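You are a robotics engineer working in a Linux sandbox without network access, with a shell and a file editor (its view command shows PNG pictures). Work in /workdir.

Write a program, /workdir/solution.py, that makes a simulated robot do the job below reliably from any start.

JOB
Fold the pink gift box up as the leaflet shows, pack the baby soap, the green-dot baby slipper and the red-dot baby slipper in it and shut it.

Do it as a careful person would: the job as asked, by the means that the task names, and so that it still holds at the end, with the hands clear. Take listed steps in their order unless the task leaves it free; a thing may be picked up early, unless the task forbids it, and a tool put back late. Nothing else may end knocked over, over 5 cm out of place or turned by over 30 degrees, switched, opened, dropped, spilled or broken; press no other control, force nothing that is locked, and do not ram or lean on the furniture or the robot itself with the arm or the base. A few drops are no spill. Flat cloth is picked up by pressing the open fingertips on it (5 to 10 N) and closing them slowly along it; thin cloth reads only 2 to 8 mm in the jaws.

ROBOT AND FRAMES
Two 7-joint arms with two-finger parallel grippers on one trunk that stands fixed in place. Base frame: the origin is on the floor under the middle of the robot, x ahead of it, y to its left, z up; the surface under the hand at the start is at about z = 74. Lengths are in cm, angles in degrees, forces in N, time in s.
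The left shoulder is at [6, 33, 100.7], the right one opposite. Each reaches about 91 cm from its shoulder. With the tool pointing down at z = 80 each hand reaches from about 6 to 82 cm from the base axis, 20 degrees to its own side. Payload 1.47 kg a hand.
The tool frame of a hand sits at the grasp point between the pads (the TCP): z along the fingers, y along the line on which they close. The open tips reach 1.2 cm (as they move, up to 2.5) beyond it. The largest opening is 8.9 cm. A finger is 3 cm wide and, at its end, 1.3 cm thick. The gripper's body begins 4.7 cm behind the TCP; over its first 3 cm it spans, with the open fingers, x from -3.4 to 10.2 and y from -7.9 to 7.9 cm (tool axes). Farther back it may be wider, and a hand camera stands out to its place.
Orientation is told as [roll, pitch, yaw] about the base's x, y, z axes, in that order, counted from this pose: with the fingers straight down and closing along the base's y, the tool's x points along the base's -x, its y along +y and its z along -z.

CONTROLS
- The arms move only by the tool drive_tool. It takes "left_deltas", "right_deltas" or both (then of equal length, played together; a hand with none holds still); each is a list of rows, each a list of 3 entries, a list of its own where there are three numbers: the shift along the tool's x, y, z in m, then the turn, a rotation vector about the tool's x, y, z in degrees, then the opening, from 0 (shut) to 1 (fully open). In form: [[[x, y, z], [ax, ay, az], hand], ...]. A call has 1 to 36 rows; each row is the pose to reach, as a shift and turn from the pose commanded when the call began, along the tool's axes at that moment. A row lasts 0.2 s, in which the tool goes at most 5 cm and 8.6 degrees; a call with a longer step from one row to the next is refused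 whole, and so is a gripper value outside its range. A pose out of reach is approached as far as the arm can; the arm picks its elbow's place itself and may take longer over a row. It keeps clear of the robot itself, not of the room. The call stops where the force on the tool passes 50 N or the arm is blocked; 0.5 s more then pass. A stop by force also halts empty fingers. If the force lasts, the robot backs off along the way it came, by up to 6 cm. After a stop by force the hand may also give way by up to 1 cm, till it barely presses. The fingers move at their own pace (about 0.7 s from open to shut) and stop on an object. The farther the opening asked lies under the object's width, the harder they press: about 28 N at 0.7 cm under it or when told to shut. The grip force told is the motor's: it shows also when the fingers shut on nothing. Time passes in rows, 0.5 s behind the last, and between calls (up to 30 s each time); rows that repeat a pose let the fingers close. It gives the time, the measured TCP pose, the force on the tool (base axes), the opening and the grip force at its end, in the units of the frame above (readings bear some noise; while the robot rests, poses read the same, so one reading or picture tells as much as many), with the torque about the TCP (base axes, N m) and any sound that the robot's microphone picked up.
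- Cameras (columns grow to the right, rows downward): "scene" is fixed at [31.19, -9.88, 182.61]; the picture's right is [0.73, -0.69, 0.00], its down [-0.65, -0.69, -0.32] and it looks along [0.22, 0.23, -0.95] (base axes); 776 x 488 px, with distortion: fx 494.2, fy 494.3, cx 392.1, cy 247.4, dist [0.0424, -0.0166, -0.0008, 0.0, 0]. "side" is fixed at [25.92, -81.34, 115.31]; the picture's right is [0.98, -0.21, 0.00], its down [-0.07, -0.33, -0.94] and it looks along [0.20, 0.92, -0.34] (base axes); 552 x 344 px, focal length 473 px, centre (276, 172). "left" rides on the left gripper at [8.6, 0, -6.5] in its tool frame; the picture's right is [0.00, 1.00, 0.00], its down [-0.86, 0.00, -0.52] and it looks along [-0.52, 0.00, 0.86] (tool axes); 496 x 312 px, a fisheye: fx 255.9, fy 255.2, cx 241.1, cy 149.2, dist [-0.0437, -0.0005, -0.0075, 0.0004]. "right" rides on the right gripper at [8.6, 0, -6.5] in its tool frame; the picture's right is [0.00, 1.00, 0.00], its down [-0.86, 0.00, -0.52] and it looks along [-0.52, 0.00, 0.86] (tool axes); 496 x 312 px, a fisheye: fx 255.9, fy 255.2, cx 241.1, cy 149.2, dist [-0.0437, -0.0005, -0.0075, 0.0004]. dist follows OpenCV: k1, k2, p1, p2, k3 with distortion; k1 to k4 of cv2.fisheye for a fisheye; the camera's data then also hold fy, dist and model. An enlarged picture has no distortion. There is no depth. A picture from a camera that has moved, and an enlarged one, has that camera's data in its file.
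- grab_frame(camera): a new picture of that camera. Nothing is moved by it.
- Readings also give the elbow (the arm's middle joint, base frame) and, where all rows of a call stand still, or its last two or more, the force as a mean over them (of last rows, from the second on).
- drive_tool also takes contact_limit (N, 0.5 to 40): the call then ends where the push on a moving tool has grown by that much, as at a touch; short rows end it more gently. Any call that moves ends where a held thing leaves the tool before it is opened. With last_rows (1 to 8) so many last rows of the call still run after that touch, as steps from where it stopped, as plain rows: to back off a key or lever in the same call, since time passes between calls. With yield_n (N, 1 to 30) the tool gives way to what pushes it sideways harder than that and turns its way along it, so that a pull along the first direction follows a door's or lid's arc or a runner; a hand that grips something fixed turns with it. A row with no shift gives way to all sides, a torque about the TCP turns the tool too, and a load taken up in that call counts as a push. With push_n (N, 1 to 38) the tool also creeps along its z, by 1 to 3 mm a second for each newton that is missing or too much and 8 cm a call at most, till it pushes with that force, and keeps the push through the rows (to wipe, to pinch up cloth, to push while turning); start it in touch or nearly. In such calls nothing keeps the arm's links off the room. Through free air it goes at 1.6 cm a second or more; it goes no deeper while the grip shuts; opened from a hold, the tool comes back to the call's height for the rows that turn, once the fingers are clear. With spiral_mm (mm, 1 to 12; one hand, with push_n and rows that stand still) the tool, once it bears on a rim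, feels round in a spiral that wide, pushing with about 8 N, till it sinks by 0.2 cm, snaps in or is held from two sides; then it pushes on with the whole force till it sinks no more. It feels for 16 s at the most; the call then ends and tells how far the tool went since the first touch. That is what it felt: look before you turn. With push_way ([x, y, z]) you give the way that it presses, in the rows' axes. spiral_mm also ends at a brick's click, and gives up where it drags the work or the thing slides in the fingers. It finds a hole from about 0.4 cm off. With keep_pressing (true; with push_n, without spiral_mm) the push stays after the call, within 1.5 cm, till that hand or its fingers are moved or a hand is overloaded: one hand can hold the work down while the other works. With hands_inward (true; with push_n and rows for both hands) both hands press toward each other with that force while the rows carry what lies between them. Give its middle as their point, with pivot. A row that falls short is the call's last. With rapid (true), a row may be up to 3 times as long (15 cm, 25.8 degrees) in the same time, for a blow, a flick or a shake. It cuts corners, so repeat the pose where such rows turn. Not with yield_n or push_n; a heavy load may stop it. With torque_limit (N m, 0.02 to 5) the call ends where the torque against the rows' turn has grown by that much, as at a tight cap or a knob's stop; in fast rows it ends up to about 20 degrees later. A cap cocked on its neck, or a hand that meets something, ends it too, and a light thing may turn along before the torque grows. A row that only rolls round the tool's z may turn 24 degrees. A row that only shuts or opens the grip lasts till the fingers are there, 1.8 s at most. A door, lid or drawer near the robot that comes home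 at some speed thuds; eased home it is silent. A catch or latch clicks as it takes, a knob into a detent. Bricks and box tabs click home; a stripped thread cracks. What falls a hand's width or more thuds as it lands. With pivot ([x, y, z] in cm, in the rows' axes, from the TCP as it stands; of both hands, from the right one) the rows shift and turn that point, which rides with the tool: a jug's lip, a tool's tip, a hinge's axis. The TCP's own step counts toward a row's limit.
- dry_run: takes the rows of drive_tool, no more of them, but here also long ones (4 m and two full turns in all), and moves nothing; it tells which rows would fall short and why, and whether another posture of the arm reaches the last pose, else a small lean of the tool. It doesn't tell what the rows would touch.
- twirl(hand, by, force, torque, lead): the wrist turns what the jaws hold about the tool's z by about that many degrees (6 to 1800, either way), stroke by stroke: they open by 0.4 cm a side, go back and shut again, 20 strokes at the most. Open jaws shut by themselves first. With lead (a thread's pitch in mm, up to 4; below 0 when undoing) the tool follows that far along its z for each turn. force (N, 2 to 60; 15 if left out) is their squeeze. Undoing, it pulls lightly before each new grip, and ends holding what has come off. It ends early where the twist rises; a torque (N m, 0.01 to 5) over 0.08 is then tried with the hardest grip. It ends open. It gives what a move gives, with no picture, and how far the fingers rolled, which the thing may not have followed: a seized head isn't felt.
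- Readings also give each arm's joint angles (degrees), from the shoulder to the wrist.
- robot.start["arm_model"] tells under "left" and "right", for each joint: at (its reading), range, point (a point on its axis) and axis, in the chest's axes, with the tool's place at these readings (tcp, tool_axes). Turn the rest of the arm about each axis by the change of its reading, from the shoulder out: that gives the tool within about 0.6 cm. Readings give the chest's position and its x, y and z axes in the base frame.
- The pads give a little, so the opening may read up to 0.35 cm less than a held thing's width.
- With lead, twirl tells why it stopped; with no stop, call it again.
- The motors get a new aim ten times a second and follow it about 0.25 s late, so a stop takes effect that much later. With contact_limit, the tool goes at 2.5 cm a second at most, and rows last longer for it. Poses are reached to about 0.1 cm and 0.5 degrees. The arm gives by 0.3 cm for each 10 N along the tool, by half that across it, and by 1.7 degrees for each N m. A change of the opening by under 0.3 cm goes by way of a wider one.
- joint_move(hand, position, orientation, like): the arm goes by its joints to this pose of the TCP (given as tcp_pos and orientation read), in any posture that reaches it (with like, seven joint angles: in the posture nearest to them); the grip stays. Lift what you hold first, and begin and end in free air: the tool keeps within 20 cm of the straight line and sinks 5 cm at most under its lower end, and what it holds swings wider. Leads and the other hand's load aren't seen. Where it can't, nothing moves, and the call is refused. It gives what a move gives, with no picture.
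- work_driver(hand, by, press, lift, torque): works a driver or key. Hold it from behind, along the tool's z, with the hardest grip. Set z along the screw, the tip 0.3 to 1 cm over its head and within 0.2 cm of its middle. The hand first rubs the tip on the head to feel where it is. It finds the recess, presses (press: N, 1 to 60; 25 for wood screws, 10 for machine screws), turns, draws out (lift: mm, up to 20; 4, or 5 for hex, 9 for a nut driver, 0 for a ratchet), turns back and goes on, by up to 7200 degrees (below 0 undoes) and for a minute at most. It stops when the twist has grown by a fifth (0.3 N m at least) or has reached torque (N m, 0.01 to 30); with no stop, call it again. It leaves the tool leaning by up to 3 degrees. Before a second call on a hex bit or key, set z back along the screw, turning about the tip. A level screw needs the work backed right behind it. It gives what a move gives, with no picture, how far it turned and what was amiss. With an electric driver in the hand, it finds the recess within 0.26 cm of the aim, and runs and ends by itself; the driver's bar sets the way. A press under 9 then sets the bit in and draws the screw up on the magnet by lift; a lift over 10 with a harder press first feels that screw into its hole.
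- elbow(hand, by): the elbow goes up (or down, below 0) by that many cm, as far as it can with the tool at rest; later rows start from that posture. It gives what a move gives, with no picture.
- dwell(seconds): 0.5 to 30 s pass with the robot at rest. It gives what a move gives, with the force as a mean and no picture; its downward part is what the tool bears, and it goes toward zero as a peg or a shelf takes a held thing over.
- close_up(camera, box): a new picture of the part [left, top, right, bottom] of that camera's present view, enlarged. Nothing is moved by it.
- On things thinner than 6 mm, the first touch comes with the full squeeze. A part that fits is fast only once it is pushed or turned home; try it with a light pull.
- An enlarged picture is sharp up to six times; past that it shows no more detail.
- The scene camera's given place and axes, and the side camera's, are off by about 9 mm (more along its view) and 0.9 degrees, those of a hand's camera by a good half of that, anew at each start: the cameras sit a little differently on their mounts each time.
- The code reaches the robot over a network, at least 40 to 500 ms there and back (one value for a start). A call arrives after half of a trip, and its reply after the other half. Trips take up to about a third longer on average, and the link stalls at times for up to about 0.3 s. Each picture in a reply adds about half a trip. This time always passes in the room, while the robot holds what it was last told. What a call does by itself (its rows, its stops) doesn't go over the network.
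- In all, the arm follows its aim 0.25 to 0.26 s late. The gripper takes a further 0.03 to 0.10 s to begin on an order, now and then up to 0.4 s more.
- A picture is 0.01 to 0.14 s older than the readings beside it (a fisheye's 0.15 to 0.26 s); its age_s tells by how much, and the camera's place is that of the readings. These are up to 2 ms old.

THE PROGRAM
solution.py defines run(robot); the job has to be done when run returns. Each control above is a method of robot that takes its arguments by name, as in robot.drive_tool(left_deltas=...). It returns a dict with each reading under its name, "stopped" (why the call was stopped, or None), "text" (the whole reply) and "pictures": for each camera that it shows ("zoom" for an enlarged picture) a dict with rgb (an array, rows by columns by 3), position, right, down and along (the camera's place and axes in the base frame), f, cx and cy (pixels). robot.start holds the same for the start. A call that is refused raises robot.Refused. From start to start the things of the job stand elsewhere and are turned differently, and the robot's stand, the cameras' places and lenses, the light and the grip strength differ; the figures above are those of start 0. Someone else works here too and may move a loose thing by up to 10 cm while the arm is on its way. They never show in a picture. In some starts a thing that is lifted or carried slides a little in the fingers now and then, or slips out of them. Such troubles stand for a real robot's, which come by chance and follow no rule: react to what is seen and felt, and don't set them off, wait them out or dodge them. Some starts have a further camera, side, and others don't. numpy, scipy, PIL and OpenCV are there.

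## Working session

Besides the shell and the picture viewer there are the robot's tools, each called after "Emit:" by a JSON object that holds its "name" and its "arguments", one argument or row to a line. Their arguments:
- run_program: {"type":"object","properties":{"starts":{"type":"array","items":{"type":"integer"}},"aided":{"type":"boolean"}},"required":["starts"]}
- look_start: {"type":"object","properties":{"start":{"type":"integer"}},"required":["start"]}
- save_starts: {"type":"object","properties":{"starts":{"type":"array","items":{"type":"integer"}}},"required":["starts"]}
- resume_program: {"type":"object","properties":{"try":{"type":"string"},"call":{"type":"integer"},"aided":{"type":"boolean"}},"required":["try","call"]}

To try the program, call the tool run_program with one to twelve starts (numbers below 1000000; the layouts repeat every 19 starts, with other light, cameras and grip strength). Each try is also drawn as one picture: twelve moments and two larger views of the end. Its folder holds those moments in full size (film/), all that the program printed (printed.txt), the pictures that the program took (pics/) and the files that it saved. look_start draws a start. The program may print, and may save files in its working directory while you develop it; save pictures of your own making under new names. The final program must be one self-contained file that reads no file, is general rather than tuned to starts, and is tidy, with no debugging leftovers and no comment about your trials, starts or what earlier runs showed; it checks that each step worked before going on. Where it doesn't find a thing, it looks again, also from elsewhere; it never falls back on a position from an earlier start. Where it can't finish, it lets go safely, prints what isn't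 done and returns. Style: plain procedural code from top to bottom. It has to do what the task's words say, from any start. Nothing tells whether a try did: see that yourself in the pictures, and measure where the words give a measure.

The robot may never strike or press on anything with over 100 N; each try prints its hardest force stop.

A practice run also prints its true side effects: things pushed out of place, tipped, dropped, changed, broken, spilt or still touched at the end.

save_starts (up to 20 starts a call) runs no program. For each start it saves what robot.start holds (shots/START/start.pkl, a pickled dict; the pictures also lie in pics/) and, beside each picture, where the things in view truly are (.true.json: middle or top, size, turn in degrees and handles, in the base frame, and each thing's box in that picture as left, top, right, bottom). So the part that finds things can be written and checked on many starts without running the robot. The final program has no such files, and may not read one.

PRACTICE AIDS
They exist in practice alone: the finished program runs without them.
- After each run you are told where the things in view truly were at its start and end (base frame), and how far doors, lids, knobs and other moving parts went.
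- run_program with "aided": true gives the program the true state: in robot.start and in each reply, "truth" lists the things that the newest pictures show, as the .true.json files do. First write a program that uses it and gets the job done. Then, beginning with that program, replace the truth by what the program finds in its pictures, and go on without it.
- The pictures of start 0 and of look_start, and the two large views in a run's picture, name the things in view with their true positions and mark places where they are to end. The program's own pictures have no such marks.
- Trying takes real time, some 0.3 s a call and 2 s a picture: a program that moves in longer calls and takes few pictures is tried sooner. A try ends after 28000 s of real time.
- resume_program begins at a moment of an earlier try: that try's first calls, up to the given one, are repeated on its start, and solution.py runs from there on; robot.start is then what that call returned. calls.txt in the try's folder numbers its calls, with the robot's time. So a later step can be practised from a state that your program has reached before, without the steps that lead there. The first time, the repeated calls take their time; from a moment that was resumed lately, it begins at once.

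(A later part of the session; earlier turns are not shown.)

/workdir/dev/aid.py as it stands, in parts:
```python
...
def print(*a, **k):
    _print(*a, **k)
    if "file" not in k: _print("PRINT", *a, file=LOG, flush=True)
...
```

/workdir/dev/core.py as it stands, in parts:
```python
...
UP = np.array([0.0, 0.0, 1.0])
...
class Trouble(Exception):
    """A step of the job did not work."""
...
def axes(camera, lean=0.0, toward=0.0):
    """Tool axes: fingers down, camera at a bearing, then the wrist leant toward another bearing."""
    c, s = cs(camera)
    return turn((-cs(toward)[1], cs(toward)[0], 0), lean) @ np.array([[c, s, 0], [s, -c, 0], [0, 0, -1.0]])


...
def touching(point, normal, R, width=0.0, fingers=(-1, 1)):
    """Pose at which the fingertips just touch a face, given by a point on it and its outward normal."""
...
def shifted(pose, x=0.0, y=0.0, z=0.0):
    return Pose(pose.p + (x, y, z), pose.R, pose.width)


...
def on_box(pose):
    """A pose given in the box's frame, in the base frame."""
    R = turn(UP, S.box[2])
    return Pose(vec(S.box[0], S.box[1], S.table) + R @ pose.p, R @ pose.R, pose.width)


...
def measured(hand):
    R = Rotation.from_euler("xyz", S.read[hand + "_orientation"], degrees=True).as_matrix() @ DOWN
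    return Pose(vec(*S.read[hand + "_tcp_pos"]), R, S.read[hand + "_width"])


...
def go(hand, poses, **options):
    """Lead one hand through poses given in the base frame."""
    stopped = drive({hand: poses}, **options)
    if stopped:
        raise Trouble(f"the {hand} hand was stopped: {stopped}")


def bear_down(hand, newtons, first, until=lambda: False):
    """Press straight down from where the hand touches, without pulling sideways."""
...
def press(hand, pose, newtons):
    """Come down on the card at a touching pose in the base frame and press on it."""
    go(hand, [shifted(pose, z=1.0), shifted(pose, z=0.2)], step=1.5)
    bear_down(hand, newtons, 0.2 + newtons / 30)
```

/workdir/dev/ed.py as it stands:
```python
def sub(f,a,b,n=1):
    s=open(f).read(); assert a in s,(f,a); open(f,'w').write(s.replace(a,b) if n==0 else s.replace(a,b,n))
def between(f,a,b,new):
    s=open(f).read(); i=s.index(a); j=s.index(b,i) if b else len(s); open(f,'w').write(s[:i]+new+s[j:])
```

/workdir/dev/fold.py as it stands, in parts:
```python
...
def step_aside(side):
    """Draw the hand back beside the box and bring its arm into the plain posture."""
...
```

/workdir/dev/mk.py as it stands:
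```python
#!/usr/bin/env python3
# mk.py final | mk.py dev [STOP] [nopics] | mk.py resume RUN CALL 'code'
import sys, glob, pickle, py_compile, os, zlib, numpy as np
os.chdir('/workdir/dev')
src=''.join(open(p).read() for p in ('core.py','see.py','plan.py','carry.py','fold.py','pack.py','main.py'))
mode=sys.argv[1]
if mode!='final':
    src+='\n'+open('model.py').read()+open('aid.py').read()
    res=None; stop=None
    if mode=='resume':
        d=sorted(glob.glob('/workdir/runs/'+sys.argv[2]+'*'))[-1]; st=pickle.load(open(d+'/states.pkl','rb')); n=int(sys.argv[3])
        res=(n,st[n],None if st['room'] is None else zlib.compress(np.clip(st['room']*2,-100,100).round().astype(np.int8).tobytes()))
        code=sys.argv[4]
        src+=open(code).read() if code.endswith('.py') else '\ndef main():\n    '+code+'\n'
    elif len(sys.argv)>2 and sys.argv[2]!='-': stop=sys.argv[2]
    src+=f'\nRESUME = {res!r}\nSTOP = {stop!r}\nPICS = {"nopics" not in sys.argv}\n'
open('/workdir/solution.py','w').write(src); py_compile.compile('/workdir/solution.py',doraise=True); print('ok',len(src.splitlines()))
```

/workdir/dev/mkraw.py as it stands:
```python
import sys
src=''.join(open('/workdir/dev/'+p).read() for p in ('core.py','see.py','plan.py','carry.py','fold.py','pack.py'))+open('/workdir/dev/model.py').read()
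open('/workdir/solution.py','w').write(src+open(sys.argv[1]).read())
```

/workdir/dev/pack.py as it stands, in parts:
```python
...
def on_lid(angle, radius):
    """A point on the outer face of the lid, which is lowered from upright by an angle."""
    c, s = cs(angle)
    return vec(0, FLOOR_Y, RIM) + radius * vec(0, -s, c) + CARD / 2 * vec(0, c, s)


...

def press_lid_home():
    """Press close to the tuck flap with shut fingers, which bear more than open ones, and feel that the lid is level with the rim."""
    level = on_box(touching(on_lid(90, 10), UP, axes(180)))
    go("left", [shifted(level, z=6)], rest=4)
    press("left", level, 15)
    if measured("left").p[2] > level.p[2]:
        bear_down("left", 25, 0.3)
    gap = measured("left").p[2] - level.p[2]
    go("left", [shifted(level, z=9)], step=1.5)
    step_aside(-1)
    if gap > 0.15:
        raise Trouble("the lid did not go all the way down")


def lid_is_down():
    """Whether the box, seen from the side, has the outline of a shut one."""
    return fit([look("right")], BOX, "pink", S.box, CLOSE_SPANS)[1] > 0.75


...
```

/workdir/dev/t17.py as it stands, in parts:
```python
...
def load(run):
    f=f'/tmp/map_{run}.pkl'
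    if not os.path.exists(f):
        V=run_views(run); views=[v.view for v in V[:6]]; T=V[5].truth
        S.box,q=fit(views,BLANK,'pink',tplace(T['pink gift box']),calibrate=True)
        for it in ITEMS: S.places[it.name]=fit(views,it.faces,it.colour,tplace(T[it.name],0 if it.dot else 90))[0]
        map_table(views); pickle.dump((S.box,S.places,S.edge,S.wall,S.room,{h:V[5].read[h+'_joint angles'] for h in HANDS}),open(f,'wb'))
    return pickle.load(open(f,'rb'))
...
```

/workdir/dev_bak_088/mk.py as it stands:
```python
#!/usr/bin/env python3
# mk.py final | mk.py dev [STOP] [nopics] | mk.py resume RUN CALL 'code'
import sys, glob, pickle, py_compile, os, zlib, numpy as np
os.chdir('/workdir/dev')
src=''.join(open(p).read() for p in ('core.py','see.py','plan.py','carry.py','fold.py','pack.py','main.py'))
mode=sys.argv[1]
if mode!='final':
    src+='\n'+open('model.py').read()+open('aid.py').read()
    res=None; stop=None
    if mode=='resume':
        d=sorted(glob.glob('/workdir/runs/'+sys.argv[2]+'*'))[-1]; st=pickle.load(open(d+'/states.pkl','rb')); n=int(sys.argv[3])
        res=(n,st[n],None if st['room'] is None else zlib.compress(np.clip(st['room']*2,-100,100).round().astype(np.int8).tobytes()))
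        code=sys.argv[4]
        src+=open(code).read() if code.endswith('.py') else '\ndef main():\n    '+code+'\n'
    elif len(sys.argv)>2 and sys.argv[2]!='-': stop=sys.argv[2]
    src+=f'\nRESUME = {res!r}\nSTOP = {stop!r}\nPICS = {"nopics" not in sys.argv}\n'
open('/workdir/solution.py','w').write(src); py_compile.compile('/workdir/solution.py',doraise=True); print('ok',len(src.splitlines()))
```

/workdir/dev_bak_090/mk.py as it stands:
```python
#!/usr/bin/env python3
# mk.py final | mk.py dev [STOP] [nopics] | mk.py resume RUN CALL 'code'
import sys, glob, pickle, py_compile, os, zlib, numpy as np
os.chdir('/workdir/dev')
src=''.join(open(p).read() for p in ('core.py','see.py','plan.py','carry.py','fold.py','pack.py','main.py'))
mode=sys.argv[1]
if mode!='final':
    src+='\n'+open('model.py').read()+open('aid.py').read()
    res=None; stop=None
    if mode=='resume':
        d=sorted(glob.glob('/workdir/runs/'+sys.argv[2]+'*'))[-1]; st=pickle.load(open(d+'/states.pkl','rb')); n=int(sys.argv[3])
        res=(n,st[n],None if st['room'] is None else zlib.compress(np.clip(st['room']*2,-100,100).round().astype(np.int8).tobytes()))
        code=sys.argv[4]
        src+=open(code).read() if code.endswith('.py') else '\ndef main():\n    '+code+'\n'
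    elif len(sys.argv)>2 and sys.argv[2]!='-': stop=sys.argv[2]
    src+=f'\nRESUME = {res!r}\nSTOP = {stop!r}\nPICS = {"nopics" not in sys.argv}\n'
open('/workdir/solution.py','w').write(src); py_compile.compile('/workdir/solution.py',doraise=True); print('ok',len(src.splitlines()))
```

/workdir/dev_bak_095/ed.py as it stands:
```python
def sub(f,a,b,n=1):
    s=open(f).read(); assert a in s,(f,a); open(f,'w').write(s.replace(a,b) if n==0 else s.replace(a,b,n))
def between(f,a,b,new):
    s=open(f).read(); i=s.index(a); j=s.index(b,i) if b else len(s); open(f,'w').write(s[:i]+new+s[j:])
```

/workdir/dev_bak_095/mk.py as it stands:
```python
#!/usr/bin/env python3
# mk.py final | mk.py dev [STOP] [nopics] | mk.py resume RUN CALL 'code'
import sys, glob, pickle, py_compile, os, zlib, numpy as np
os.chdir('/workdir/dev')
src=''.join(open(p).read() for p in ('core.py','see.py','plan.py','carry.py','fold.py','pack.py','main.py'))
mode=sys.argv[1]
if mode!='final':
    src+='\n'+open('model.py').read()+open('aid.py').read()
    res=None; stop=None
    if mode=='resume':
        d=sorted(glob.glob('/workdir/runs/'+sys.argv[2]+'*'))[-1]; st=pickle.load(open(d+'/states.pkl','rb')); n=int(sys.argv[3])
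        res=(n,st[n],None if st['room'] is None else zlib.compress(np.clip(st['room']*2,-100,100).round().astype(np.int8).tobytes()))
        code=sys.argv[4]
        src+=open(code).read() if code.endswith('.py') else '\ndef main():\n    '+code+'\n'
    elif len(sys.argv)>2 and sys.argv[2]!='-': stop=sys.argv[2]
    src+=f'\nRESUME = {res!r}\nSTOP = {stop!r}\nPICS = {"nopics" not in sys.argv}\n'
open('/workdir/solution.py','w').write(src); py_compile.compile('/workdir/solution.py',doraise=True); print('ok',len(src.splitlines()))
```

Emit:
{"name": "resume_program", "arguments": {
  "try": "095_start231",
  "call": 421
}}

```text
start 231: the program ran to its end; ended at 1148 s after 18 calls; force stops 0; side effects: none; picture: runs/099_start231/film.png
truly, at the start (base frame, cm): pink gift box middle [51.9, -2.0, 74.1], turned 124.0 degrees; baby soap middle [72.6, 30.2, 75.2], turned 13.0 degrees; pink gift box inside top [51.6, -2.2, 74.3], turned 124.0 degrees; green-dot baby slipper middle [55.2, 37.7, 75.6], turned 163.0 degrees; red-dot baby slipper middle [52.5, -24.6, 75.6], turned 83.0 degrees; pink gift box right inner wall middle [40.3, 15.0, 74.1], turned to 0.0 degrees (shut 90.0, open 0.0); pink gift box right wall top middle [42.1, 12.3, 74.1], turned to 0.0 degrees (shut 90.0, open 0.0); pink gift box right outer wall middle [44.0, 9.5, 74.1], turned to 0.0 degrees (shut 90.0, open 0.0); pink gift box right front ear middle [51.9, 14.1, 74.1], turned to -0.0 degrees (shut 90.0, open 0.0); pink gift box left lid wing middle [43.5, -22.2, 74.1], turned to 0.0 degrees (shut 90.0, open 0.0); pink gift box lid middle [36.8, -12.3, 74.1], turned to -0.0 degrees (shut 90.0, open 0.0); pink gift box left back ear middle [51.9, -18.0,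 74.1], turned to 0.0 degrees (shut 90.0, open 0.0); pink gift box back wall middle [44.3, -7.2, 74.1], turned to -0.0 degrees (shut 90.0, open 0.0); pink gift box right back ear middle [36.9, 3.8, 74.1], turned to 0.0 degrees (shut 90.0, open 0.0); pink gift box tuck flap middle [29.7, -17.2, 74.1], turned to -0.0 degrees (shut 90.0, open 0.0); pink gift box left outer wall middle [59.7, -13.5, 74.1], turned to 0.0 degrees (shut 90.0, open 0.0)
truly, at the end (base frame, cm): pink gift box middle [48.6, 11.0, 74.1], turned -89.0 degrees; baby soap middle [49.4, 11.0, 75.5], turned -179.0 degrees; pink gift box inside top [49.0, 11.0, 74.3], turned -89.0 degrees; green-dot baby slipper middle [48.9, 16.8, 75.9], turned 91.0 degrees; red-dot baby slipper middle [48.8, 5.8, 75.9], turned -87.0 degrees; pink gift box left wall top middle [48.5, 21.5, 80.2], turned to 92.8 degrees (shut 90.0, open 0.0); pink gift box right wall top middle [48.7, 0.5, 80.2], turned to 94.6 degrees (shut 90.0, open 0.0); pink gift box left outer wall middle [48.5, 21.8, 77.2], turned to 89.6 degrees (shut 90.0, open 0.0); pink gift box left lid wing middle [48.6, 20.7, 77.8], turned to 89.0 degrees (shut 90.0, open 0.0); pink gift box left inner wall middle [48.5, 21.1, 77.2], turned to 86.5 degrees (shut 90.0, open 0.0); pink gift box right outer wall middle [48.8, 0.1, 77.2], turned to 89.6 degrees (shut 90.0, open 0.0); pink gift box right lid wing middle [48.8, 1.2, 77.8], turned to 88.3 degrees (shut 90.0, open 0.0); pink gift box right inner wall middle [48.7, 0.8, 77.2], turned to 85.4 degrees (shut 90.0, open 0.0); pink gift box lid middle [48.8, 11.0, 80.0], turned to 92.0 degrees (shut 90.0, open 0.0); pink gift box front wall middle [42.4, 10.9, 77.2], turned to 89.2 degrees (shut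 90.0, open 0.0); pink gift box tuck flap middle [42.8, 10.9, 77.1], turned to 87.5 degrees (shut 90.0, open 0.0)
truly, parts that move: pink gift box right inner wall turns from 90 (shut) to 0 (open) degrees: 0 at the start, 0 to 90.9 on the way, 85.4 at the end; pink gift box right wall top turns from 90 (shut) to 0 (open) degrees: 0 at the start, 0 to 94.9 on the way, 94.6 at the end; pink gift box right outer wall turns from 90 (shut) to 0 (open) degrees: 0 at the start, 0 to 89.6 on the way, 89.6 at the end; pink gift box right front ear turns from 90 (shut) to 0 (open) degrees: -0 at the start, -0 to -0 on the way, -0 at the end; pink gift box left lid wing turns from 90 (shut) to 0 (open) degrees: 0 at the start, 0 to 89 on the way, 89 at the end; pink gift box lid turns from 90 (shut) to 0 (open) degrees: -0 at the start, -0.2 to 92.1 on the way, 92 at the end; pink gift box left back ear turns from 90 (shut) to 0 (open) degrees: 0 at the start, 0 to 0 on the way, 0 at the end; pink gift box back wall turns from 90 (shut) to 0 (open) degrees: -0 at the start, -0 to 91.3 on the way, 90.2 at the end
(np.float64(48.42016342245452), np.float64(10.832625645968768), np.float64(-89.5)) 74.00275432757277
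left F [0.8, -1.3, 3.6] tcp [52.68, 12.94, 92.55] tipz 15.8 aimz 92.33 None None
left F [-0.2, -0.9, 2.9] tcp [44.53, 12.78, 84.46] tipz 9.18 aimz 84.34 None None
left F [-2.0, 0.5, 6.0] tcp [42.59, 12.83, 81.29] tipz 6.52 aimz 80.95 None None
left F [-2.2, 1.4, 8.8] tcp [42.72, 12.87, 81.19] tipz 6.47 aimz 80.65 None None
left F [0.3, 0.1, -0.4] tcp [42.53, 12.86, 90.62] tipz 15.77 aimz 90.59 None None
left F [0.2, -0.3, -0.1] tcp [44.59, 10.93, 88.83] tipz 12.34 aimz 88.86 None None
left F [-0.9, -0.6, 0.9] tcp [44.55, 10.82, 83.14] tipz 6.65 aimz 83.06 None None
left F [-3.0, -4.9, 14.1] tcp [44.61, 10.79, 83.05] tipz 6.56 aimz 82.36 None None
left F [-3.2, -5.6, 17.4] tcp [44.67, 10.8, 83.0] tipz 6.51 aimz 82.06 None None
left F [0.4, 0.1, 11.6] tcp [44.6, 10.85, 82.41] tipz 5.92 aimz 81.68 None None
left F [-3.2, -4.9, 23.2] tcp [44.62, 10.84, 82.39] tipz 5.9 aimz 81.18 None None
left F [0.7, -0.3, -0.2] tcp [44.54, 10.85, 91.82] tipz 15.33 aimz 91.86 None None
left F [0.3, -0.0, -0.3] tcp [46.22, 35.09, 93.23] tipz 16.74 aimz 93.2 None None
left F [-0.1, 0.1, -0.1] tcp [46.22, 33.48, 93.41] tipz 17.0 aimz 93.4 None None
```

```bash
cd /workdir/dev; python3 - <<'EOF'
import json,glob,collections
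c=collections.Counter()
for f in glob.glob('/workdir/shots/*/pics/*.true.json'):
    d=json.load(open(f))
    for t in (d if isinstance(d,list) else d.get('things',d)):
        if t.get('name')=='baby soap': c[t['foot_top_z'][0]]+=1
print(c)
from ed import *
a=open('pack.py').read()
i=a.index('def press_lid_home'); j=a.index('def lid_is_down')
new='''def press_lid_home():
    """Press close to the tuck flap with shut fingers, which bear more than open ones, till the lid has sunk between the walls."""
    level = on_box(touching(on_lid(91, 10), UP, axes(180)))
    go("left", [shifted(level, z=6)], rest=4)
    press("left", level, 12)
    bear_down("left", 30, 0.1, lambda: measured("left").p[2] < level.p[2])
    sunk = measured("left").p[2] < level.p[2]
    go("left", [shifted(level, z=9)], step=1.5)
    step_aside(-1)
    if not sunk:
        raise Trouble("the lid did not go all the way down")


'''
open('pack.py','w').write(a[:i]+new+a[j:])
EOF
grep -n "S.table" *.py | grep -v "^[tx][0-9]" | grep "S.table[^=]*= " | head; python3 mkraw.py x7.py
```

```text
Counter({74.0: 156})
```

Emit:
{"name": "resume_program", "arguments": {
  "try": "095_start231",
  "call": 421
}}

```text
start 231: the program ran to its end; ended at 1150 s after 19 calls; force stops 0; side effects: none; picture: runs/100_start231/film.png
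truly, at the start (base frame, cm): pink gift box middle [51.9, -2.0, 74.1], turned 124.0 degrees; baby soap middle [72.6, 30.2, 75.2], turned 13.0 degrees; pink gift box inside top [51.6, -2.2, 74.3], turned 124.0 degrees; green-dot baby slipper middle [55.2, 37.7, 75.6], turned 163.0 degrees; red-dot baby slipper middle [52.5, -24.6, 75.6], turned 83.0 degrees; pink gift box right inner wall middle [40.3, 15.0, 74.1], turned to 0.0 degrees (shut 90.0, open 0.0); pink gift box right wall top middle [42.1, 12.3, 74.1], turned to 0.0 degrees (shut 90.0, open 0.0); pink gift box right outer wall middle [44.0, 9.5, 74.1], turned to 0.0 degrees (shut 90.0, open 0.0); pink gift box right front ear middle [51.9, 14.1, 74.1], turned to -0.0 degrees (shut 90.0, open 0.0); pink gift box left lid wing middle [43.5, -22.2, 74.1], turned to 0.0 degrees (shut 90.0, open 0.0); pink gift box lid middle [36.8, -12.3, 74.1], turned to -0.0 degrees (shut 90.0, open 0.0); pink gift box left back ear middle [51.9, -18.0, 74.1], turned to 0.0 degrees (shut 90.0, open 0.0); pink gift box back wall middle [44.3, -7.2, 74.1], turned to -0.0 degrees (shut 90.0, open 0.0); pink gift box right back ear middle [36.9, 3.8, 74.1], turned to 0.0 degrees (shut 90.0, open 0.0); pink gift box tuck flap middle [29.7, -17.2, 74.1], turned to -0.0 degrees (shut 90.0, open 0.0); pink gift box left outer wall middle [59.7, -13.5, 74.1], turned to 0.0 degrees (shut 90.0, open 0.0)
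truly, at the end (base frame, cm): pink gift box middle [48.8, 10.9, 74.1], turned -89.0 degrees; baby soap middle [49.6, 10.9, 75.5], turned -179.0 degrees; pink gift box inside top [49.2, 10.9, 74.3], turned -89.0 degrees; green-dot baby slipper middle [49.1, 16.6, 75.9], turned 91.0 degrees; red-dot baby slipper middle [49.0, 5.7, 75.9], turned -86.0 degrees; pink gift box left wall top middle [48.7, 21.4, 80.2], turned to 92.9 degrees (shut 90.0, open 0.0); pink gift box right wall top middle [49.0, 0.4, 80.2], turned to 94.4 degrees (shut 90.0, open 0.0); pink gift box left outer wall middle [48.6, 21.8, 77.2], turned to 89.6 degrees (shut 90.0, open 0.0); pink gift box left lid wing middle [48.7, 20.6, 77.8], turned to 89.0 degrees (shut 90.0, open 0.0); pink gift box left inner wall middle [48.7, 21.0, 77.2], turned to 86.5 degrees (shut 90.0, open 0.0); pink gift box right outer wall middle [49.0, 0.1, 77.2], turned to 89.6 degrees (shut 90.0, open 0.0); pink gift box right lid wing middle [49.0, 1.1, 77.8], turned to 88.4 degrees (shut 90.0, open 0.0); pink gift box right inner wall middle [49.0, 0.7, 77.2], turned to 85.4 degrees (shut 90.0, open 0.0); pink gift box lid middle [48.9, 10.9, 80.0], turned to 91.0 degrees (shut 90.0, open 0.0); pink gift box front wall middle [42.6, 10.8, 77.2], turned to 89.1 degrees (shut 90.0, open 0.0); pink gift box tuck flap middle [42.9, 10.8, 77.1], turned to 88.5 degrees (shut 90.0, open 0.0)
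truly, parts that move: pink gift box right inner wall turns from 90 (shut) to 0 (open) degrees: 0 at the start, 0 to 90.9 on the way, 85.4 at the end; pink gift box right wall top turns from 90 (shut) to 0 (open) degrees: 0 at the start, 0 to 94.9 on the way, 94.4 at the end; pink gift box right outer wall turns from 90 (shut) to 0 (open) degrees: 0 at the start, 0 to 89.6 on the way, 89.6 at the end; pink gift box right front ear turns from 90 (shut) to 0 (open) degrees: -0 at the start, -0 to -0 on the way, -0 at the end; pink gift box left lid wing turns from 90 (shut) to 0 (open) degrees: 0 at the start, 0 to 89 on the way, 89 at the end; pink gift box lid turns from 90 (shut) to 0 (open) degrees: -0 at the start, -0.2 to 91.1 on the way, 91 at the end; pink gift box left back ear turns from 90 (shut) to 0 (open) degrees: 0 at the start, 0 to 0 on the way, 0 at the end; pink gift box back wall turns from 90 (shut) to 0 (open) degrees: -0 at the start, -0 to 91.3 on the way, 91.2 at the end
(np.float64(48.42016342245452), np.float64(10.832625645968768), np.float64(-89.5)) 74.00275432757277
left F [0.8, -1.3, 3.6] tcp [52.68, 12.94, 92.55] tipz 15.8 aimz 92.33 None None
left F [-0.6, -2.1, 4.3] tcp [44.53, 12.79, 84.51] tipz 9.24 aimz 84.34 None None
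left F [-1.6, 0.5, 6.3] tcp [42.63, 12.82, 81.3] tipz 6.53 aimz 80.95 None None
left F [-2.7, 1.7, 9.5] tcp [42.77, 12.86, 81.18] tipz 6.46 aimz 80.65 None None
left F [0.1, -0.3, -0.5] tcp [42.55, 12.86, 90.64] tipz 15.77 aimz 90.59 None None
left F [0.2, -0.3, -0.1] tcp [44.6, 10.91, 88.66] tipz 12.17 aimz 88.68 None None
left F [-1.1, 0.1, 4.5] tcp [44.6, 10.85, 83.11] tipz 6.62 aimz 82.88 None None
left F [-1.7, -3.2, 14.7] tcp [44.74, 10.77, 83.05] tipz 6.56 aimz 82.28 None None
left F [0.8, 3.0, 9.0] tcp [44.72, 10.78, 83.02] tipz 6.53 aimz 82.42 None None
left F [-0.7, -1.6, 4.6] tcp [44.52, 10.86, 82.42] tipz 5.93 aimz 82.27 None None
left F [-1.2, -2.8, 10.8] tcp [44.51, 10.86, 82.4] tipz 5.91 aimz 81.9 None None
left F [-1.7, -4.3, 13.0] tcp [44.52, 10.86, 82.4] tipz 5.91 aimz 81.8 None None
left F [1.6, -0.5, 0.1] tcp [44.61, 10.83, 91.7] tipz 15.21 aimz 91.68 None None
left F [0.5, -0.5, 0.3] tcp [46.09, 35.16, 93.27] tipz 16.78 aimz 93.2 None None
left F [0.1, -0.0, 0.2] tcp [46.25, 33.48, 93.42] tipz 17.02 aimz 93.4 None None
```

```bash
cd /workdir/dev; python3 mk.py final; cd ..; awk '{ if (length($0)>132) print FILENAME": "FNR": "length($0) }' solution.py; python3 -m pyflakes solution.py 2>&1 | head; diff solution_tested_095.py solution.py
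```

```text
ok 1425
python3.13: No module named pyflakes
1366c1366
<     """Lead the lid down with the tuck flap bent in, until that is behind the front wall; then press the lid home."""
---
>     """Lead the lid down with the tuck flap bent in, until that and the wings are well inside the walls."""
1373c1373
<     bear_down("left", 12, 0.5)
---
>     bear_down("left", 9, 0.3)
1374a1375,1384
> 
> 
> def press_lid_home():
>     """Press close to the tuck flap with shut fingers, which bear more than open ones, till the lid has sunk between the walls."""
>     level = on_box(touching(on_lid(91, 10), UP, axes(180)))
>     go("left", [shifted(level, z=6)], rest=4)
>     press("left", level, 12)
>     bear_down("left", 30, 0.1, lambda: measured("left").p[2] < level.p[2])
>     sunk = measured("left").p[2] < level.p[2]
>     go("left", [shifted(level, z=9)], step=1.5)
1375a1386,1387
>     if not sunk:
>         raise Trouble("the lid did not go all the way down")
1393a1406
>     press_lid_home()
```

Emit:
{"name": "run_program", "arguments": {
  "starts": [236,237,238,239,240,241,242,243,244,245,246,247]
}}

```text
start 236: the program ran to its end; ended at 902 s after 415 calls; force stops 0; side effects: none; picture: runs/101_start236/film.png
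truly, at the start (base frame, cm): pink gift box middle [48.5, -4.7, 74.1], turned -174.0 degrees; baby soap middle [49.2, 13.7, 75.2], turned -133.0 degrees; pink gift box inside top [48.5, -5.1, 74.3], turned -174.0 degrees; green-dot baby slipper middle [49.1, 33.4, 75.6], turned -64.0 degrees; red-dot baby slipper middle [31.7, -34.3, 75.6], turned -93.0 degrees; pink gift box right back ear middle [36.2, -15.1, 74.1], turned to 0.0 degrees (shut 90.0, open 0.0); pink gift box right lid wing middle [38.5, -24.2, 74.1], turned to 0.0 degrees (shut 90.0, open 0.0); pink gift box back wall middle [49.4, -13.8, 74.1], turned to -0.0 degrees (shut 90.0, open 0.0); pink gift box lid middle [50.3, -22.8, 74.1], turned to -0.0 degrees (shut 90.0, open 0.0); pink gift box right outer wall middle [34.6, -6.1, 74.1], turned to 0.0 degrees (shut 90.0, open 0.0); pink gift box front wall middle [47.5, 4.5, 74.1], turned to 0.0 degrees (shut 90.0, open 0.0); pink gift box tuck flap middle [51.2, -31.5, 74.1], turned to -0.0 degrees (shut 90.0, open 0.0); pink gift box right wall top middle [31.3, -6.5, 74.1], turned to 0.0 degrees (shut 90.0, open 0.0); pink gift box right front ear middle [34.4, 3.0, 74.1], turned to -0.0 degrees (shut 90.0, open 0.0); pink gift box right inner wall middle [27.9, -6.8, 74.1], turned to 0.0 degrees (shut 90.0, open 0.0); pink gift box left lid wing middle [62.2, -21.7, 74.1], turned to 0.0 degrees (shut 90.0, open 0.0)
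truly, at the end (base frame, cm): pink gift box middle [48.2, 2.6, 74.1], turned -88.0 degrees; baby soap middle [48.3, 2.7, 75.5], turned -178.0 degrees; pink gift box inside top [48.6, 2.6, 74.3], turned -88.0 degrees; green-dot baby slipper middle [48.3, 8.4, 75.9], turned 92.0 degrees; red-dot baby slipper middle [48.8, -3.6, 75.9], turned 92.0 degrees; pink gift box left wall top middle [47.8, 13.1, 80.3], turned to 89.6 degrees (shut 90.0, open 0.0); pink gift box left outer wall middle [47.8, 13.4, 77.2], turned to 89.5 degrees (shut 90.0, open 0.0); pink gift box right wall top middle [48.6, -7.9, 80.2], turned to 94.8 degrees (shut 90.0, open 0.0); pink gift box left front ear middle [44.3, 13.0, 77.1], turned to 89.5 degrees (shut 90.0, open 0.0); pink gift box left lid wing middle [47.8, 12.3, 77.8], turned to 89.0 degrees (shut 90.0, open 0.0); pink gift box left inner wall middle [47.8, 12.7, 77.3], turned to 89.7 degrees (shut 90.0, open 0.0); pink gift box left back ear middle [51.1, 13.2, 77.0], turned to 89.6 degrees (shut 90.0, open 0.0); pink gift box right outer wall middle [48.6, -8.3, 77.2], turned to 89.6 degrees (shut 90.0, open 0.0); pink gift box right front ear middle [45.2, -8.1, 77.1], turned to 89.5 degrees (shut 90.0, open 0.0); pink gift box right lid wing middle [48.6, -7.2, 77.8], turned to 88.0 degrees (shut 90.0, open 0.0); pink gift box right inner wall middle [48.6, -7.6, 77.2], turned to 85.5 degrees (shut 90.0, open 0.0)
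truly, parts that move: pink gift box right back ear turns from 90 (shut) to 0 (open) degrees: 0 at the start, -25.6 to 142.6 on the way, 89.5 at the end; pink gift box right lid wing turns from 90 (shut) to 0 (open) degrees: 0 at the start, -0.2 to 137.5 on the way, 88 at the end; pink gift box back wall turns from 90 (shut) to 0 (open) degrees: -0 at the start, -0 to 146.9 on the way, 91.3 at the end; pink gift box lid turns from 90 (shut) to 0 (open) degrees: -0 at the start, -0.1 to 91 on the way, 91 at the end; pink gift box right outer wall turns from 90 (shut) to 0 (open) degrees: 0 at the start, 0 to 90.4 on the way, 89.6 at the end; pink gift box front wall turns from 90 (shut) to 0 (open) degrees: 0 at the start, -2.9 to 142.7 on the way, 89.1 at the end; pink gift box tuck flap turns from 90 (shut) to 0 (open) degrees: -0 at the start, -0 to 116.2 on the way, 88.6 at the end; pink gift box right wall top turns from 90 (shut) to 0 (open) degrees: 0 at the start, -0.1 to 98.1 on the way, 94.8 at the end
The box is folded, packed and shut.

start 237: the program ran to its end; ended at 812 s after 372 calls; force stops 0; side effects: none; picture: runs/101_start237/film.png
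truly, at the start (base frame, cm): pink gift box middle [49.2, -2.0, 74.1], turned -102.0 degrees; baby soap middle [65.6, 28.2, 75.2], turned 22.0 degrees; pink gift box inside top [49.6, -2.1, 74.3], turned -102.0 degrees; green-dot baby slipper middle [44.9, 38.7, 75.6], turned 13.0 degrees; red-dot baby slipper middle [36.9, -28.9, 75.6], turned 81.0 degrees; pink gift box right outer wall middle [46.4, -15.6, 74.1], turned to 0.0 degrees (shut 90.0, open 0.0); pink gift box right front ear middle [37.6, -13.1, 74.1], turned to -0.0 degrees (shut 90.0, open 0.0); pink gift box right wall top middle [45.7, -18.9, 74.1], turned to 0.0 degrees (shut 90.0, open 0.0); pink gift box front wall middle [40.2, -0.1, 74.1], turned to 0.0 degrees (shut 90.0, open 0.0); pink gift box left front ear middle [43.0, 12.8, 74.1], turned to -0.0 degrees (shut 90.0, open 0.0); pink gift box right inner wall middle [45.0, -22.2, 74.1], turned to 0.0 degrees (shut 90.0, open 0.0); pink gift box right back ear middle [55.4, -16.8, 74.1], turned to 0.0 degrees (shut 90.0, open 0.0); pink gift box back wall middle [58.2, -3.8, 74.1], turned to -0.0 degrees (shut 90.0, open 0.0); pink gift box left wall top middle [52.7, 14.9, 74.1], turned to 0.0 degrees (shut 90.0, open 0.0); pink gift box left inner wall middle [53.4, 18.2, 74.1], turned to 0.0 degrees (shut 90.0, open 0.0); pink gift box left outer wall middle [52.0, 11.6, 74.1], turned to 0.0 degrees (shut 90.0, open 0.0)
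truly, at the end (base frame, cm): pink gift box middle [48.7, 4.1, 74.1], turned -88.0 degrees; baby soap middle [48.7, 4.3, 75.5], turned -178.0 degrees; pink gift box inside top [49.1, 4.1, 74.3], turned -88.0 degrees; green-dot baby slipper middle [48.6, 10.0, 75.9], turned -83.0 degrees; red-dot baby slipper middle [49.3, -1.4, 75.9], turned -89.0 degrees; pink gift box left wall top middle [48.3, 14.6, 80.3], turned to 87.3 degrees (shut 90.0, open 0.0); pink gift box right wall top middle [49.1, -6.4, 80.2], turned to 93.9 degrees (shut 90.0, open 0.0); pink gift box left outer wall middle [48.3, 15.0, 77.2], turned to 89.6 degrees (shut 90.0, open 0.0); pink gift box left front ear middle [44.9, 14.5, 77.1], turned to 89.5 degrees (shut 90.0, open 0.0); pink gift box left lid wing middle [48.4, 13.9, 77.8], turned to 89.0 degrees (shut 90.0, open 0.0); pink gift box left inner wall middle [48.3, 14.3, 77.3], turned to 92.1 degrees (shut 90.0, open 0.0); pink gift box right outer wall middle [49.1, -6.7, 77.2], turned to 89.6 degrees (shut 90.0, open 0.0); pink gift box right front ear middle [45.6, -6.5, 77.1], turned to 89.5 degrees (shut 90.0, open 0.0); pink gift box left back ear middle [51.7, 14.7, 77.0], turned to 89.6 degrees (shut 90.0, open 0.0); pink gift box right lid wing middle [49.1, -5.6, 77.8], turned to 89.0 degrees (shut 90.0, open 0.0); pink gift box right inner wall middle [49.1, -6.0, 77.2], turned to 85.4 degrees (shut 90.0, open 0.0)
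truly, parts that move: pink gift box right outer wall turns from 90 (shut) to 0 (open) degrees: 0 at the start, 0 to 90.4 on the way, 89.6 at the end; pink gift box right front ear turns from 90 (shut) to 0 (open) degrees: -0 at the start, -15.7 to 139.8 on the way, 89.5 at the end; pink gift box right wall top turns from 90 (shut) to 0 (open) degrees: 0 at the start, -0.2 to 94.9 on the way, 93.9 at the end; pink gift box front wall turns from 90 (shut) to 0 (open) degrees: 0 at the start, -1.3 to 143.4 on the way, 89.2 at the end; pink gift box left front ear turns from 90 (shut) to 0 (open) degrees: -0 at the start, -15.7 to 146.5 on the way, 89.5 at the end; pink gift box right inner wall turns from 90 (shut) to 0 (open) degrees: 0 at the start, 0 to 109.1 on the way, 85.4 at the end; pink gift box right back ear turns from 90 (shut) to 0 (open) degrees: 0 at the start, -27.8 to 138.1 on the way, 89.6 at the end; pink gift box back wall turns from 90 (shut) to 0 (open) degrees: -0 at the start, -0 to 147.9 on the way, 91 at the end
Trying again, as the left hand was stopped: stopped in row 1 (left hand): the held thing left the tool; the commanded pose is now the measured one.
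The box is folded, packed and shut.

start 238: the program ran to its end; ended at 809 s after 379 calls; force stops 0; side effects: none; picture: runs/101_start238/film.png
truly, at the start (base frame, cm): pink gift box middle [45.3, 6.1, 74.1], turned -95.0 degrees; baby soap middle [54.7, 40.9, 75.2], turned -145.0 degrees; pink gift box inside top [45.7, 6.1, 74.3], turned -95.0 degrees; green-dot baby slipper middle [39.3, 36.2, 75.6], turned -107.0 degrees; red-dot baby slipper middle [48.8, -22.9, 75.6], turned -85.0 degrees; pink gift box right outer wall middle [44.1, -7.7, 74.1], turned to 0.0 degrees (shut 90.0, open 0.0); pink gift box right wall top middle [43.7, -11.1, 74.1], turned to 0.0 degrees (shut 90.0, open 0.0); pink gift box right inner wall middle [43.5, -14.4, 74.1], turned to 0.0 degrees (shut 90.0, open 0.0); pink gift box right back ear middle [53.1, -7.9, 74.1], turned to 0.0 degrees (shut 90.0, open 0.0); pink gift box right front ear middle [35.1, -6.2, 74.1], turned to -0.0 degrees (shut 90.0, open 0.0); pink gift box left inner wall middle [47.1, 26.7, 74.1], turned to 0.0 degrees (shut 90.0, open 0.0); pink gift box back wall middle [54.5, 5.3, 74.1], turned to -0.0 degrees (shut 90.0, open 0.0); pink gift box left wall top middle [46.8, 23.3, 74.1], turned to 0.0 degrees (shut 90.0, open 0.0); pink gift box right lid wing middle [62.5, -7.4, 74.1], turned to 0.0 degrees (shut 90.0, open 0.0); pink gift box front wall middle [36.2, 6.9, 74.1], turned to 0.0 degrees (shut 90.0, open 0.0); pink gift box left outer wall middle [46.5, 20.0, 74.1], turned to 0.0 degrees (shut 90.0, open 0.0)
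truly, at the end (base frame, cm): pink gift box middle [48.6, 10.6, 74.1], turned -89.0 degrees; baby soap middle [48.7, 10.7, 75.5], turned -1.0 degrees; pink gift box inside top [49.0, 10.6, 74.3], turned -89.0 degrees; green-dot baby slipper middle [48.9, 16.4, 75.9], turned 90.0 degrees; red-dot baby slipper middle [49.0, 5.0, 75.9], turned 89.0 degrees; pink gift box left wall top middle [48.5, 21.2, 80.2], turned to 90.5 degrees (shut 90.0, open 0.0); pink gift box right wall top middle [48.7, 0.1, 80.2], turned to 94.8 degrees (shut 90.0, open 0.0); pink gift box left outer wall middle [48.5, 21.5, 77.2], turned to 89.6 degrees (shut 90.0, open 0.0); pink gift box left front ear middle [45.0, 21.1, 77.1], turned to 89.5 degrees (shut 90.0, open 0.0); pink gift box left lid wing middle [48.5, 20.4, 77.8], turned to 89.0 degrees (shut 90.0, open 0.0); pink gift box left inner wall middle [48.5, 20.8, 77.2], turned to 88.8 degrees (shut 90.0, open 0.0); pink gift box right outer wall middle [48.7, -0.2, 77.2], turned to 89.6 degrees (shut 90.0, open 0.0); pink gift box right front ear middle [45.2, 0.1, 77.1], turned to 89.5 degrees (shut 90.0, open 0.0); pink gift box left back ear middle [51.8, 21.2, 77.0], turned to 89.6 degrees (shut 90.0, open 0.0); pink gift box right lid wing middle [48.7, 0.9, 77.8], turned to 88.0 degrees (shut 90.0, open 0.0); pink gift box right inner wall middle [48.7, 0.5, 77.2], turned to 85.5 degrees (shut 90.0, open 0.0)
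truly, parts that move: pink gift box right outer wall turns from 90 (shut) to 0 (open) degrees: 0 at the start, 0 to 90.4 on the way, 89.6 at the end; pink gift box right wall top turns from 90 (shut) to 0 (open) degrees: 0 at the start, -0.1 to 98.8 on the way, 94.8 at the end; pink gift box right inner wall turns from 90 (shut) to 0 (open) degrees: 0 at the start, 0 to 109.4 on the way, 85.5 at the end; pink gift box right back ear turns from 90 (shut) to 0 (open) degrees: 0 at the start, -25.4 to 140.7 on the way, 89.6 at the end; pink gift box right front ear turns from 90 (shut) to 0 (open) degrees: -0 at the start, -21.8 to 141.6 on the way, 89.5 at the end; pink gift box left inner wall turns from 90 (shut) to 0 (open) degrees: 0 at the start, 0 to 108.6 on the way, 88.8 at the end; pink gift box back wall turns from 90 (shut) to 0 (open) degrees: -0 at the start, -0 to 146.9 on the way, 91.2 at the end; pink gift box left wall top turns from 90 (shut) to 0 (open) degrees: 0 at the start, -0.3 to 99.3 on the way, 90.5 at the end
The box is folded, packed and shut.

start 239: the program ran to its end; ended at 864 s after 388 calls; force stops 0; side effects: none; picture: runs/101_start239/film.png
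truly, at the start (base frame, cm): pink gift box middle [43.2, 9.1, 74.1], turned -98.0 degrees; baby soap middle [54.8, 37.0, 75.2], turned 115.0 degrees; pink gift box inside top [43.6, 9.0, 74.3], turned -98.0 degrees; green-dot baby slipper middle [35.0, 43.3, 75.6], turned 17.0 degrees; red-dot baby slipper middle [40.6, -25.1, 75.6], turned -81.0 degrees; pink gift box right wall top middle [40.8, -8.1, 74.1], turned to 0.0 degrees (shut 90.0, open 0.0); pink gift box right outer wall middle [41.2, -4.7, 74.1], turned to 0.0 degrees (shut 90.0, open 0.0); pink gift box right back ear middle [50.3, -5.3, 74.1], turned to 0.0 degrees (shut 90.0, open 0.0); pink gift box right inner wall middle [40.3, -11.4, 74.1], turned to 0.0 degrees (shut 90.0, open 0.0); pink gift box left inner wall middle [46.1, 29.5, 74.1], turned to 0.0 degrees (shut 90.0, open 0.0); pink gift box left wall top middle [45.6, 26.2, 74.1], turned to 0.0 degrees (shut 90.0, open 0.0); pink gift box left outer wall middle [45.1, 22.8, 74.1], turned to 0.0 degrees (shut 90.0, open 0.0); pink gift box left front ear middle [36.0, 23.4, 74.1], turned to -0.0 degrees (shut 90.0, open 0.0); pink gift box right front ear middle [32.4, -2.8, 74.1], turned to -0.0 degrees (shut 90.0, open 0.0); pink gift box right lid wing middle [59.7, -5.3, 74.1], turned to 0.0 degrees (shut 90.0, open 0.0); pink gift box left back ear middle [54.0, 20.9, 74.1], turned to 0.0 degrees (shut 90.0, open 0.0)
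truly, at the end (base frame, cm): pink gift box middle [48.4, 10.9, 74.1], turned -89.0 degrees; baby soap middle [48.6, 11.3, 75.5], turned 179.0 degrees; pink gift box inside top [48.8, 10.9, 74.3], turned -89.0 degrees; green-dot baby slipper middle [48.7, 16.9, 75.9], turned -89.0 degrees; red-dot baby slipper middle [48.9, 4.8, 75.9], turned 90.0 degrees; pink gift box left wall top middle [48.3, 21.4, 80.2], turned to 93.7 degrees (shut 90.0, open 0.0); pink gift box right wall top middle [48.6, 0.4, 80.3], turned to 88.9 degrees (shut 90.0, open 0.0); pink gift box left outer wall middle [48.2, 21.8, 77.2], turned to 89.6 degrees (shut 90.0, open 0.0); pink gift box left front ear middle [44.8, 21.4, 77.1], turned to 89.5 degrees (shut 90.0, open 0.0); pink gift box left lid wing middle [48.3, 20.7, 77.8], turned to 89.0 degrees (shut 90.0, open 0.0); pink gift box left inner wall middle [48.3, 21.1, 77.2], turned to 85.6 degrees (shut 90.0, open 0.0); pink gift box right outer wall middle [48.6, 0.1, 77.2], turned to 89.5 degrees (shut 90.0, open 0.0); pink gift box right front ear middle [45.1, 0.4, 77.1], turned to 89.5 degrees (shut 90.0, open 0.0); pink gift box left back ear middle [51.6, 21.5, 77.0], turned to 89.6 degrees (shut 90.0, open 0.0); pink gift box right lid wing middle [48.6, 1.2, 77.8], turned to 89.0 degrees (shut 90.0, open 0.0); pink gift box right inner wall middle [48.6, 0.8, 77.3], turned to 90.4 degrees (shut 90.0, open 0.0)
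truly, parts that move: pink gift box right wall top turns from 90 (shut) to 0 (open) degrees: 0 at the start, -0.1 to 97.6 on the way, 88.9 at the end; pink gift box right outer wall turns from 90 (shut) to 0 (open) degrees: 0 at the start, -0.4 to 90.4 on the way, 89.5 at the end; pink gift box right back ear turns from 90 (shut) to 0 (open) degrees: 0 at the start, -25.6 to 142 on the way, 89.6 at the end; pink gift box right inner wall turns from 90 (shut) to 0 (open) degrees: 0 at the start, 0 to 108.9 on the way, 90.4 at the end; pink gift box left inner wall turns from 90 (shut) to 0 (open) degrees: 0 at the start, 0 to 108.5 on the way, 85.6 at the end; pink gift box left wall top turns from 90 (shut) to 0 (open) degrees: 0 at the start, -0.2 to 98.9 on the way, 93.7 at the end; pink gift box left outer wall turns from 90 (shut) to 0 (open) degrees: 0 at the start, -1.1 to 90.4 on the way, 89.6 at the end; pink gift box left front ear turns from 90 (shut) to 0 (open) degrees: -0 at the start, -16.9 to 142.1 on the way, 89.5 at the end
The box is folded, packed and shut.

start 240: the program ran to its end; ended at 856 s after 389 calls; force stops 0; side effects: none; picture: runs/101_start240/film.png
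truly, at the start (base frame, cm): pink gift box middle [37.9, -3.3, 74.1], turned -63.0 degrees; baby soap middle [33.5, 28.5, 75.2], turned -159.0 degrees; pink gift box inside top [38.2, -3.1, 74.3], turned -63.0 degrees; green-dot baby slipper middle [47.7, 29.6, 75.6], turned -46.0 degrees; red-dot baby slipper middle [35.4, -33.5, 75.6], turned -86.0 degrees; pink gift box right outer wall middle [44.2, -15.6, 74.1], turned to 0.0 degrees (shut 90.0, open 0.0); pink gift box right wall top middle [45.7, -18.6, 74.1], turned to 0.0 degrees (shut 90.0, open 0.0); pink gift box right back ear middle [52.0, -10.9, 74.1], turned to 0.0 degrees (shut 90.0, open 0.0); pink gift box right inner wall middle [47.3, -21.6, 74.1], turned to 0.0 degrees (shut 90.0, open 0.0); pink gift box right front ear middle [35.8, -19.2, 74.1], turned to -0.0 degrees (shut 90.0, open 0.0); pink gift box back wall middle [46.1, 0.9, 74.1], turned to -0.0 degrees (shut 90.0, open 0.0); pink gift box front wall middle [29.7, -7.4, 74.1], turned to 0.0 degrees (shut 90.0, open 0.0); pink gift box right lid wing middle [59.7, -5.5, 74.1], turned to 0.0 degrees (shut 90.0, open 0.0); pink gift box left back ear middle [39.9, 12.7, 74.1], turned to 0.0 degrees (shut 90.0, open 0.0); pink gift box left lid wing middle [48.8, 15.8, 74.1], turned to 0.0 degrees (shut 90.0, open 0.0); pink gift box left inner wall middle [28.5, 15.1, 74.1], turned to 0.0 degrees (shut 90.0, open 0.0)
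truly, at the end (base frame, cm): pink gift box middle [48.2, 0.0, 74.1], turned -88.0 degrees; baby soap middle [48.3, 0.1, 75.5], turned 2.0 degrees; pink gift box inside top [48.6, 0.1, 74.3], turned -88.0 degrees; green-dot baby slipper middle [48.3, 5.7, 75.9], turned 94.0 degrees; red-dot baby slipper middle [48.8, -5.9, 75.9], turned 93.0 degrees; pink gift box left wall top middle [47.7, 10.5, 80.3], turned to 86.0 degrees (shut 90.0, open 0.0); pink gift box right wall top middle [48.6, -10.5, 80.2], turned to 91.8 degrees (shut 90.0, open 0.0); pink gift box left outer wall middle [47.7, 10.9, 77.2], turned to 89.6 degrees (shut 90.0, open 0.0); pink gift box left front ear middle [44.3, 10.4, 77.1], turned to 89.5 degrees (shut 90.0, open 0.0); pink gift box left lid wing middle [47.8, 9.8, 77.8], turned to 89.0 degrees (shut 90.0, open 0.0); pink gift box left inner wall middle [47.7, 10.2, 77.3], turned to 93.3 degrees (shut 90.0, open 0.0); pink gift box right front ear middle [45.2, -10.6, 77.1], turned to 89.5 degrees (shut 90.0, open 0.0); pink gift box right outer wall middle [48.6, -10.8, 77.2], turned to 89.6 degrees (shut 90.0, open 0.0); pink gift box left back ear middle [51.1, 10.7, 77.0], turned to 89.6 degrees (shut 90.0, open 0.0); pink gift box right lid wing middle [48.6, -9.7, 77.8], turned to 89.0 degrees (shut 90.0, open 0.0); pink gift box right inner wall middle [48.6, -10.1, 77.2], turned to 87.6 degrees (shut 90.0, open 0.0)
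truly, parts that move: pink gift box right outer wall turns from 90 (shut) to 0 (open) degrees: 0 at the start, 0 to 90.4 on the way, 89.6 at the end; pink gift box right wall top turns from 90 (shut) to 0 (open) degrees: 0 at the start, -0.2 to 98.9 on the way, 91.8 at the end; pink gift box right back ear turns from 90 (shut) to 0 (open) degrees: 0 at the start, -27.2 to 145 on the way, 89.6 at the end; pink gift box right inner wall turns from 90 (shut) to 0 (open) degrees: 0 at the start, 0 to 110.4 on the way, 87.6 at the end; pink gift box right front ear turns from 90 (shut) to 0 (open) degrees: -0 at the start, -17.4 to 146 on the way, 89.5 at the end; pink gift box back wall turns from 90 (shut) to 0 (open) degrees: -0 at the start, -0 to 147.5 on the way, 91.2 at the end; pink gift box front wall turns from 90 (shut) to 0 (open) degrees: 0 at the start, -3.1 to 144.1 on the way, 89.1 at the end; pink gift box right lid wing turns from 90 (shut) to 0 (open) degrees: 0 at the start, -0.7 to 142 on the way, 89 at the end
The box is folded, packed and shut.

start 241: the program ran to its end; ended at 867 s after 394 calls; force stops 0; side effects: none; picture: runs/101_start241/film.png
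truly, at the start (base frame, cm): pink gift box middle [40.6, -0.2, 74.1], turned -99.0 degrees; baby soap middle [59.0, 17.7, 75.2], turned 39.0 degrees; pink gift box inside top [41.0, -0.3, 74.3], turned -99.0 degrees; green-dot baby slipper middle [30.0, 30.4, 75.6], turned 163.0 degrees; red-dot baby slipper middle [44.6, -30.7, 75.6], turned 127.0 degrees; pink gift box right back ear middle [47.5, -14.7, 74.1], turned to 0.0 degrees (shut 90.0, open 0.0); pink gift box right outer wall middle [38.5, -13.9, 74.1], turned to 0.0 degrees (shut 90.0, open 0.0); pink gift box right wall top middle [37.9, -17.3, 74.1], turned to 0.0 degrees (shut 90.0, open 0.0); pink gift box right inner wall middle [37.4, -20.6, 74.1], turned to 0.0 degrees (shut 90.0, open 0.0); pink gift box right lid wing middle [56.9, -14.8, 74.1], turned to 0.0 degrees (shut 90.0, open 0.0); pink gift box back wall middle [49.7, -1.6, 74.1], turned to -0.0 degrees (shut 90.0, open 0.0); pink gift box right front ear middle [29.6, -11.9, 74.1], turned to -0.0 degrees (shut 90.0, open 0.0); pink gift box left inner wall middle [43.7, 20.2, 74.1], turned to 0.0 degrees (shut 90.0, open 0.0); pink gift box left wall top middle [43.2, 16.9, 74.1], turned to 0.0 degrees (shut 90.0, open 0.0); pink gift box left outer wall middle [42.7, 13.5, 74.1], turned to 0.0 degrees (shut 90.0, open 0.0); pink gift box lid middle [58.6, -3.0, 74.1], turned to -0.0 degrees (shut 90.0, open 0.0)
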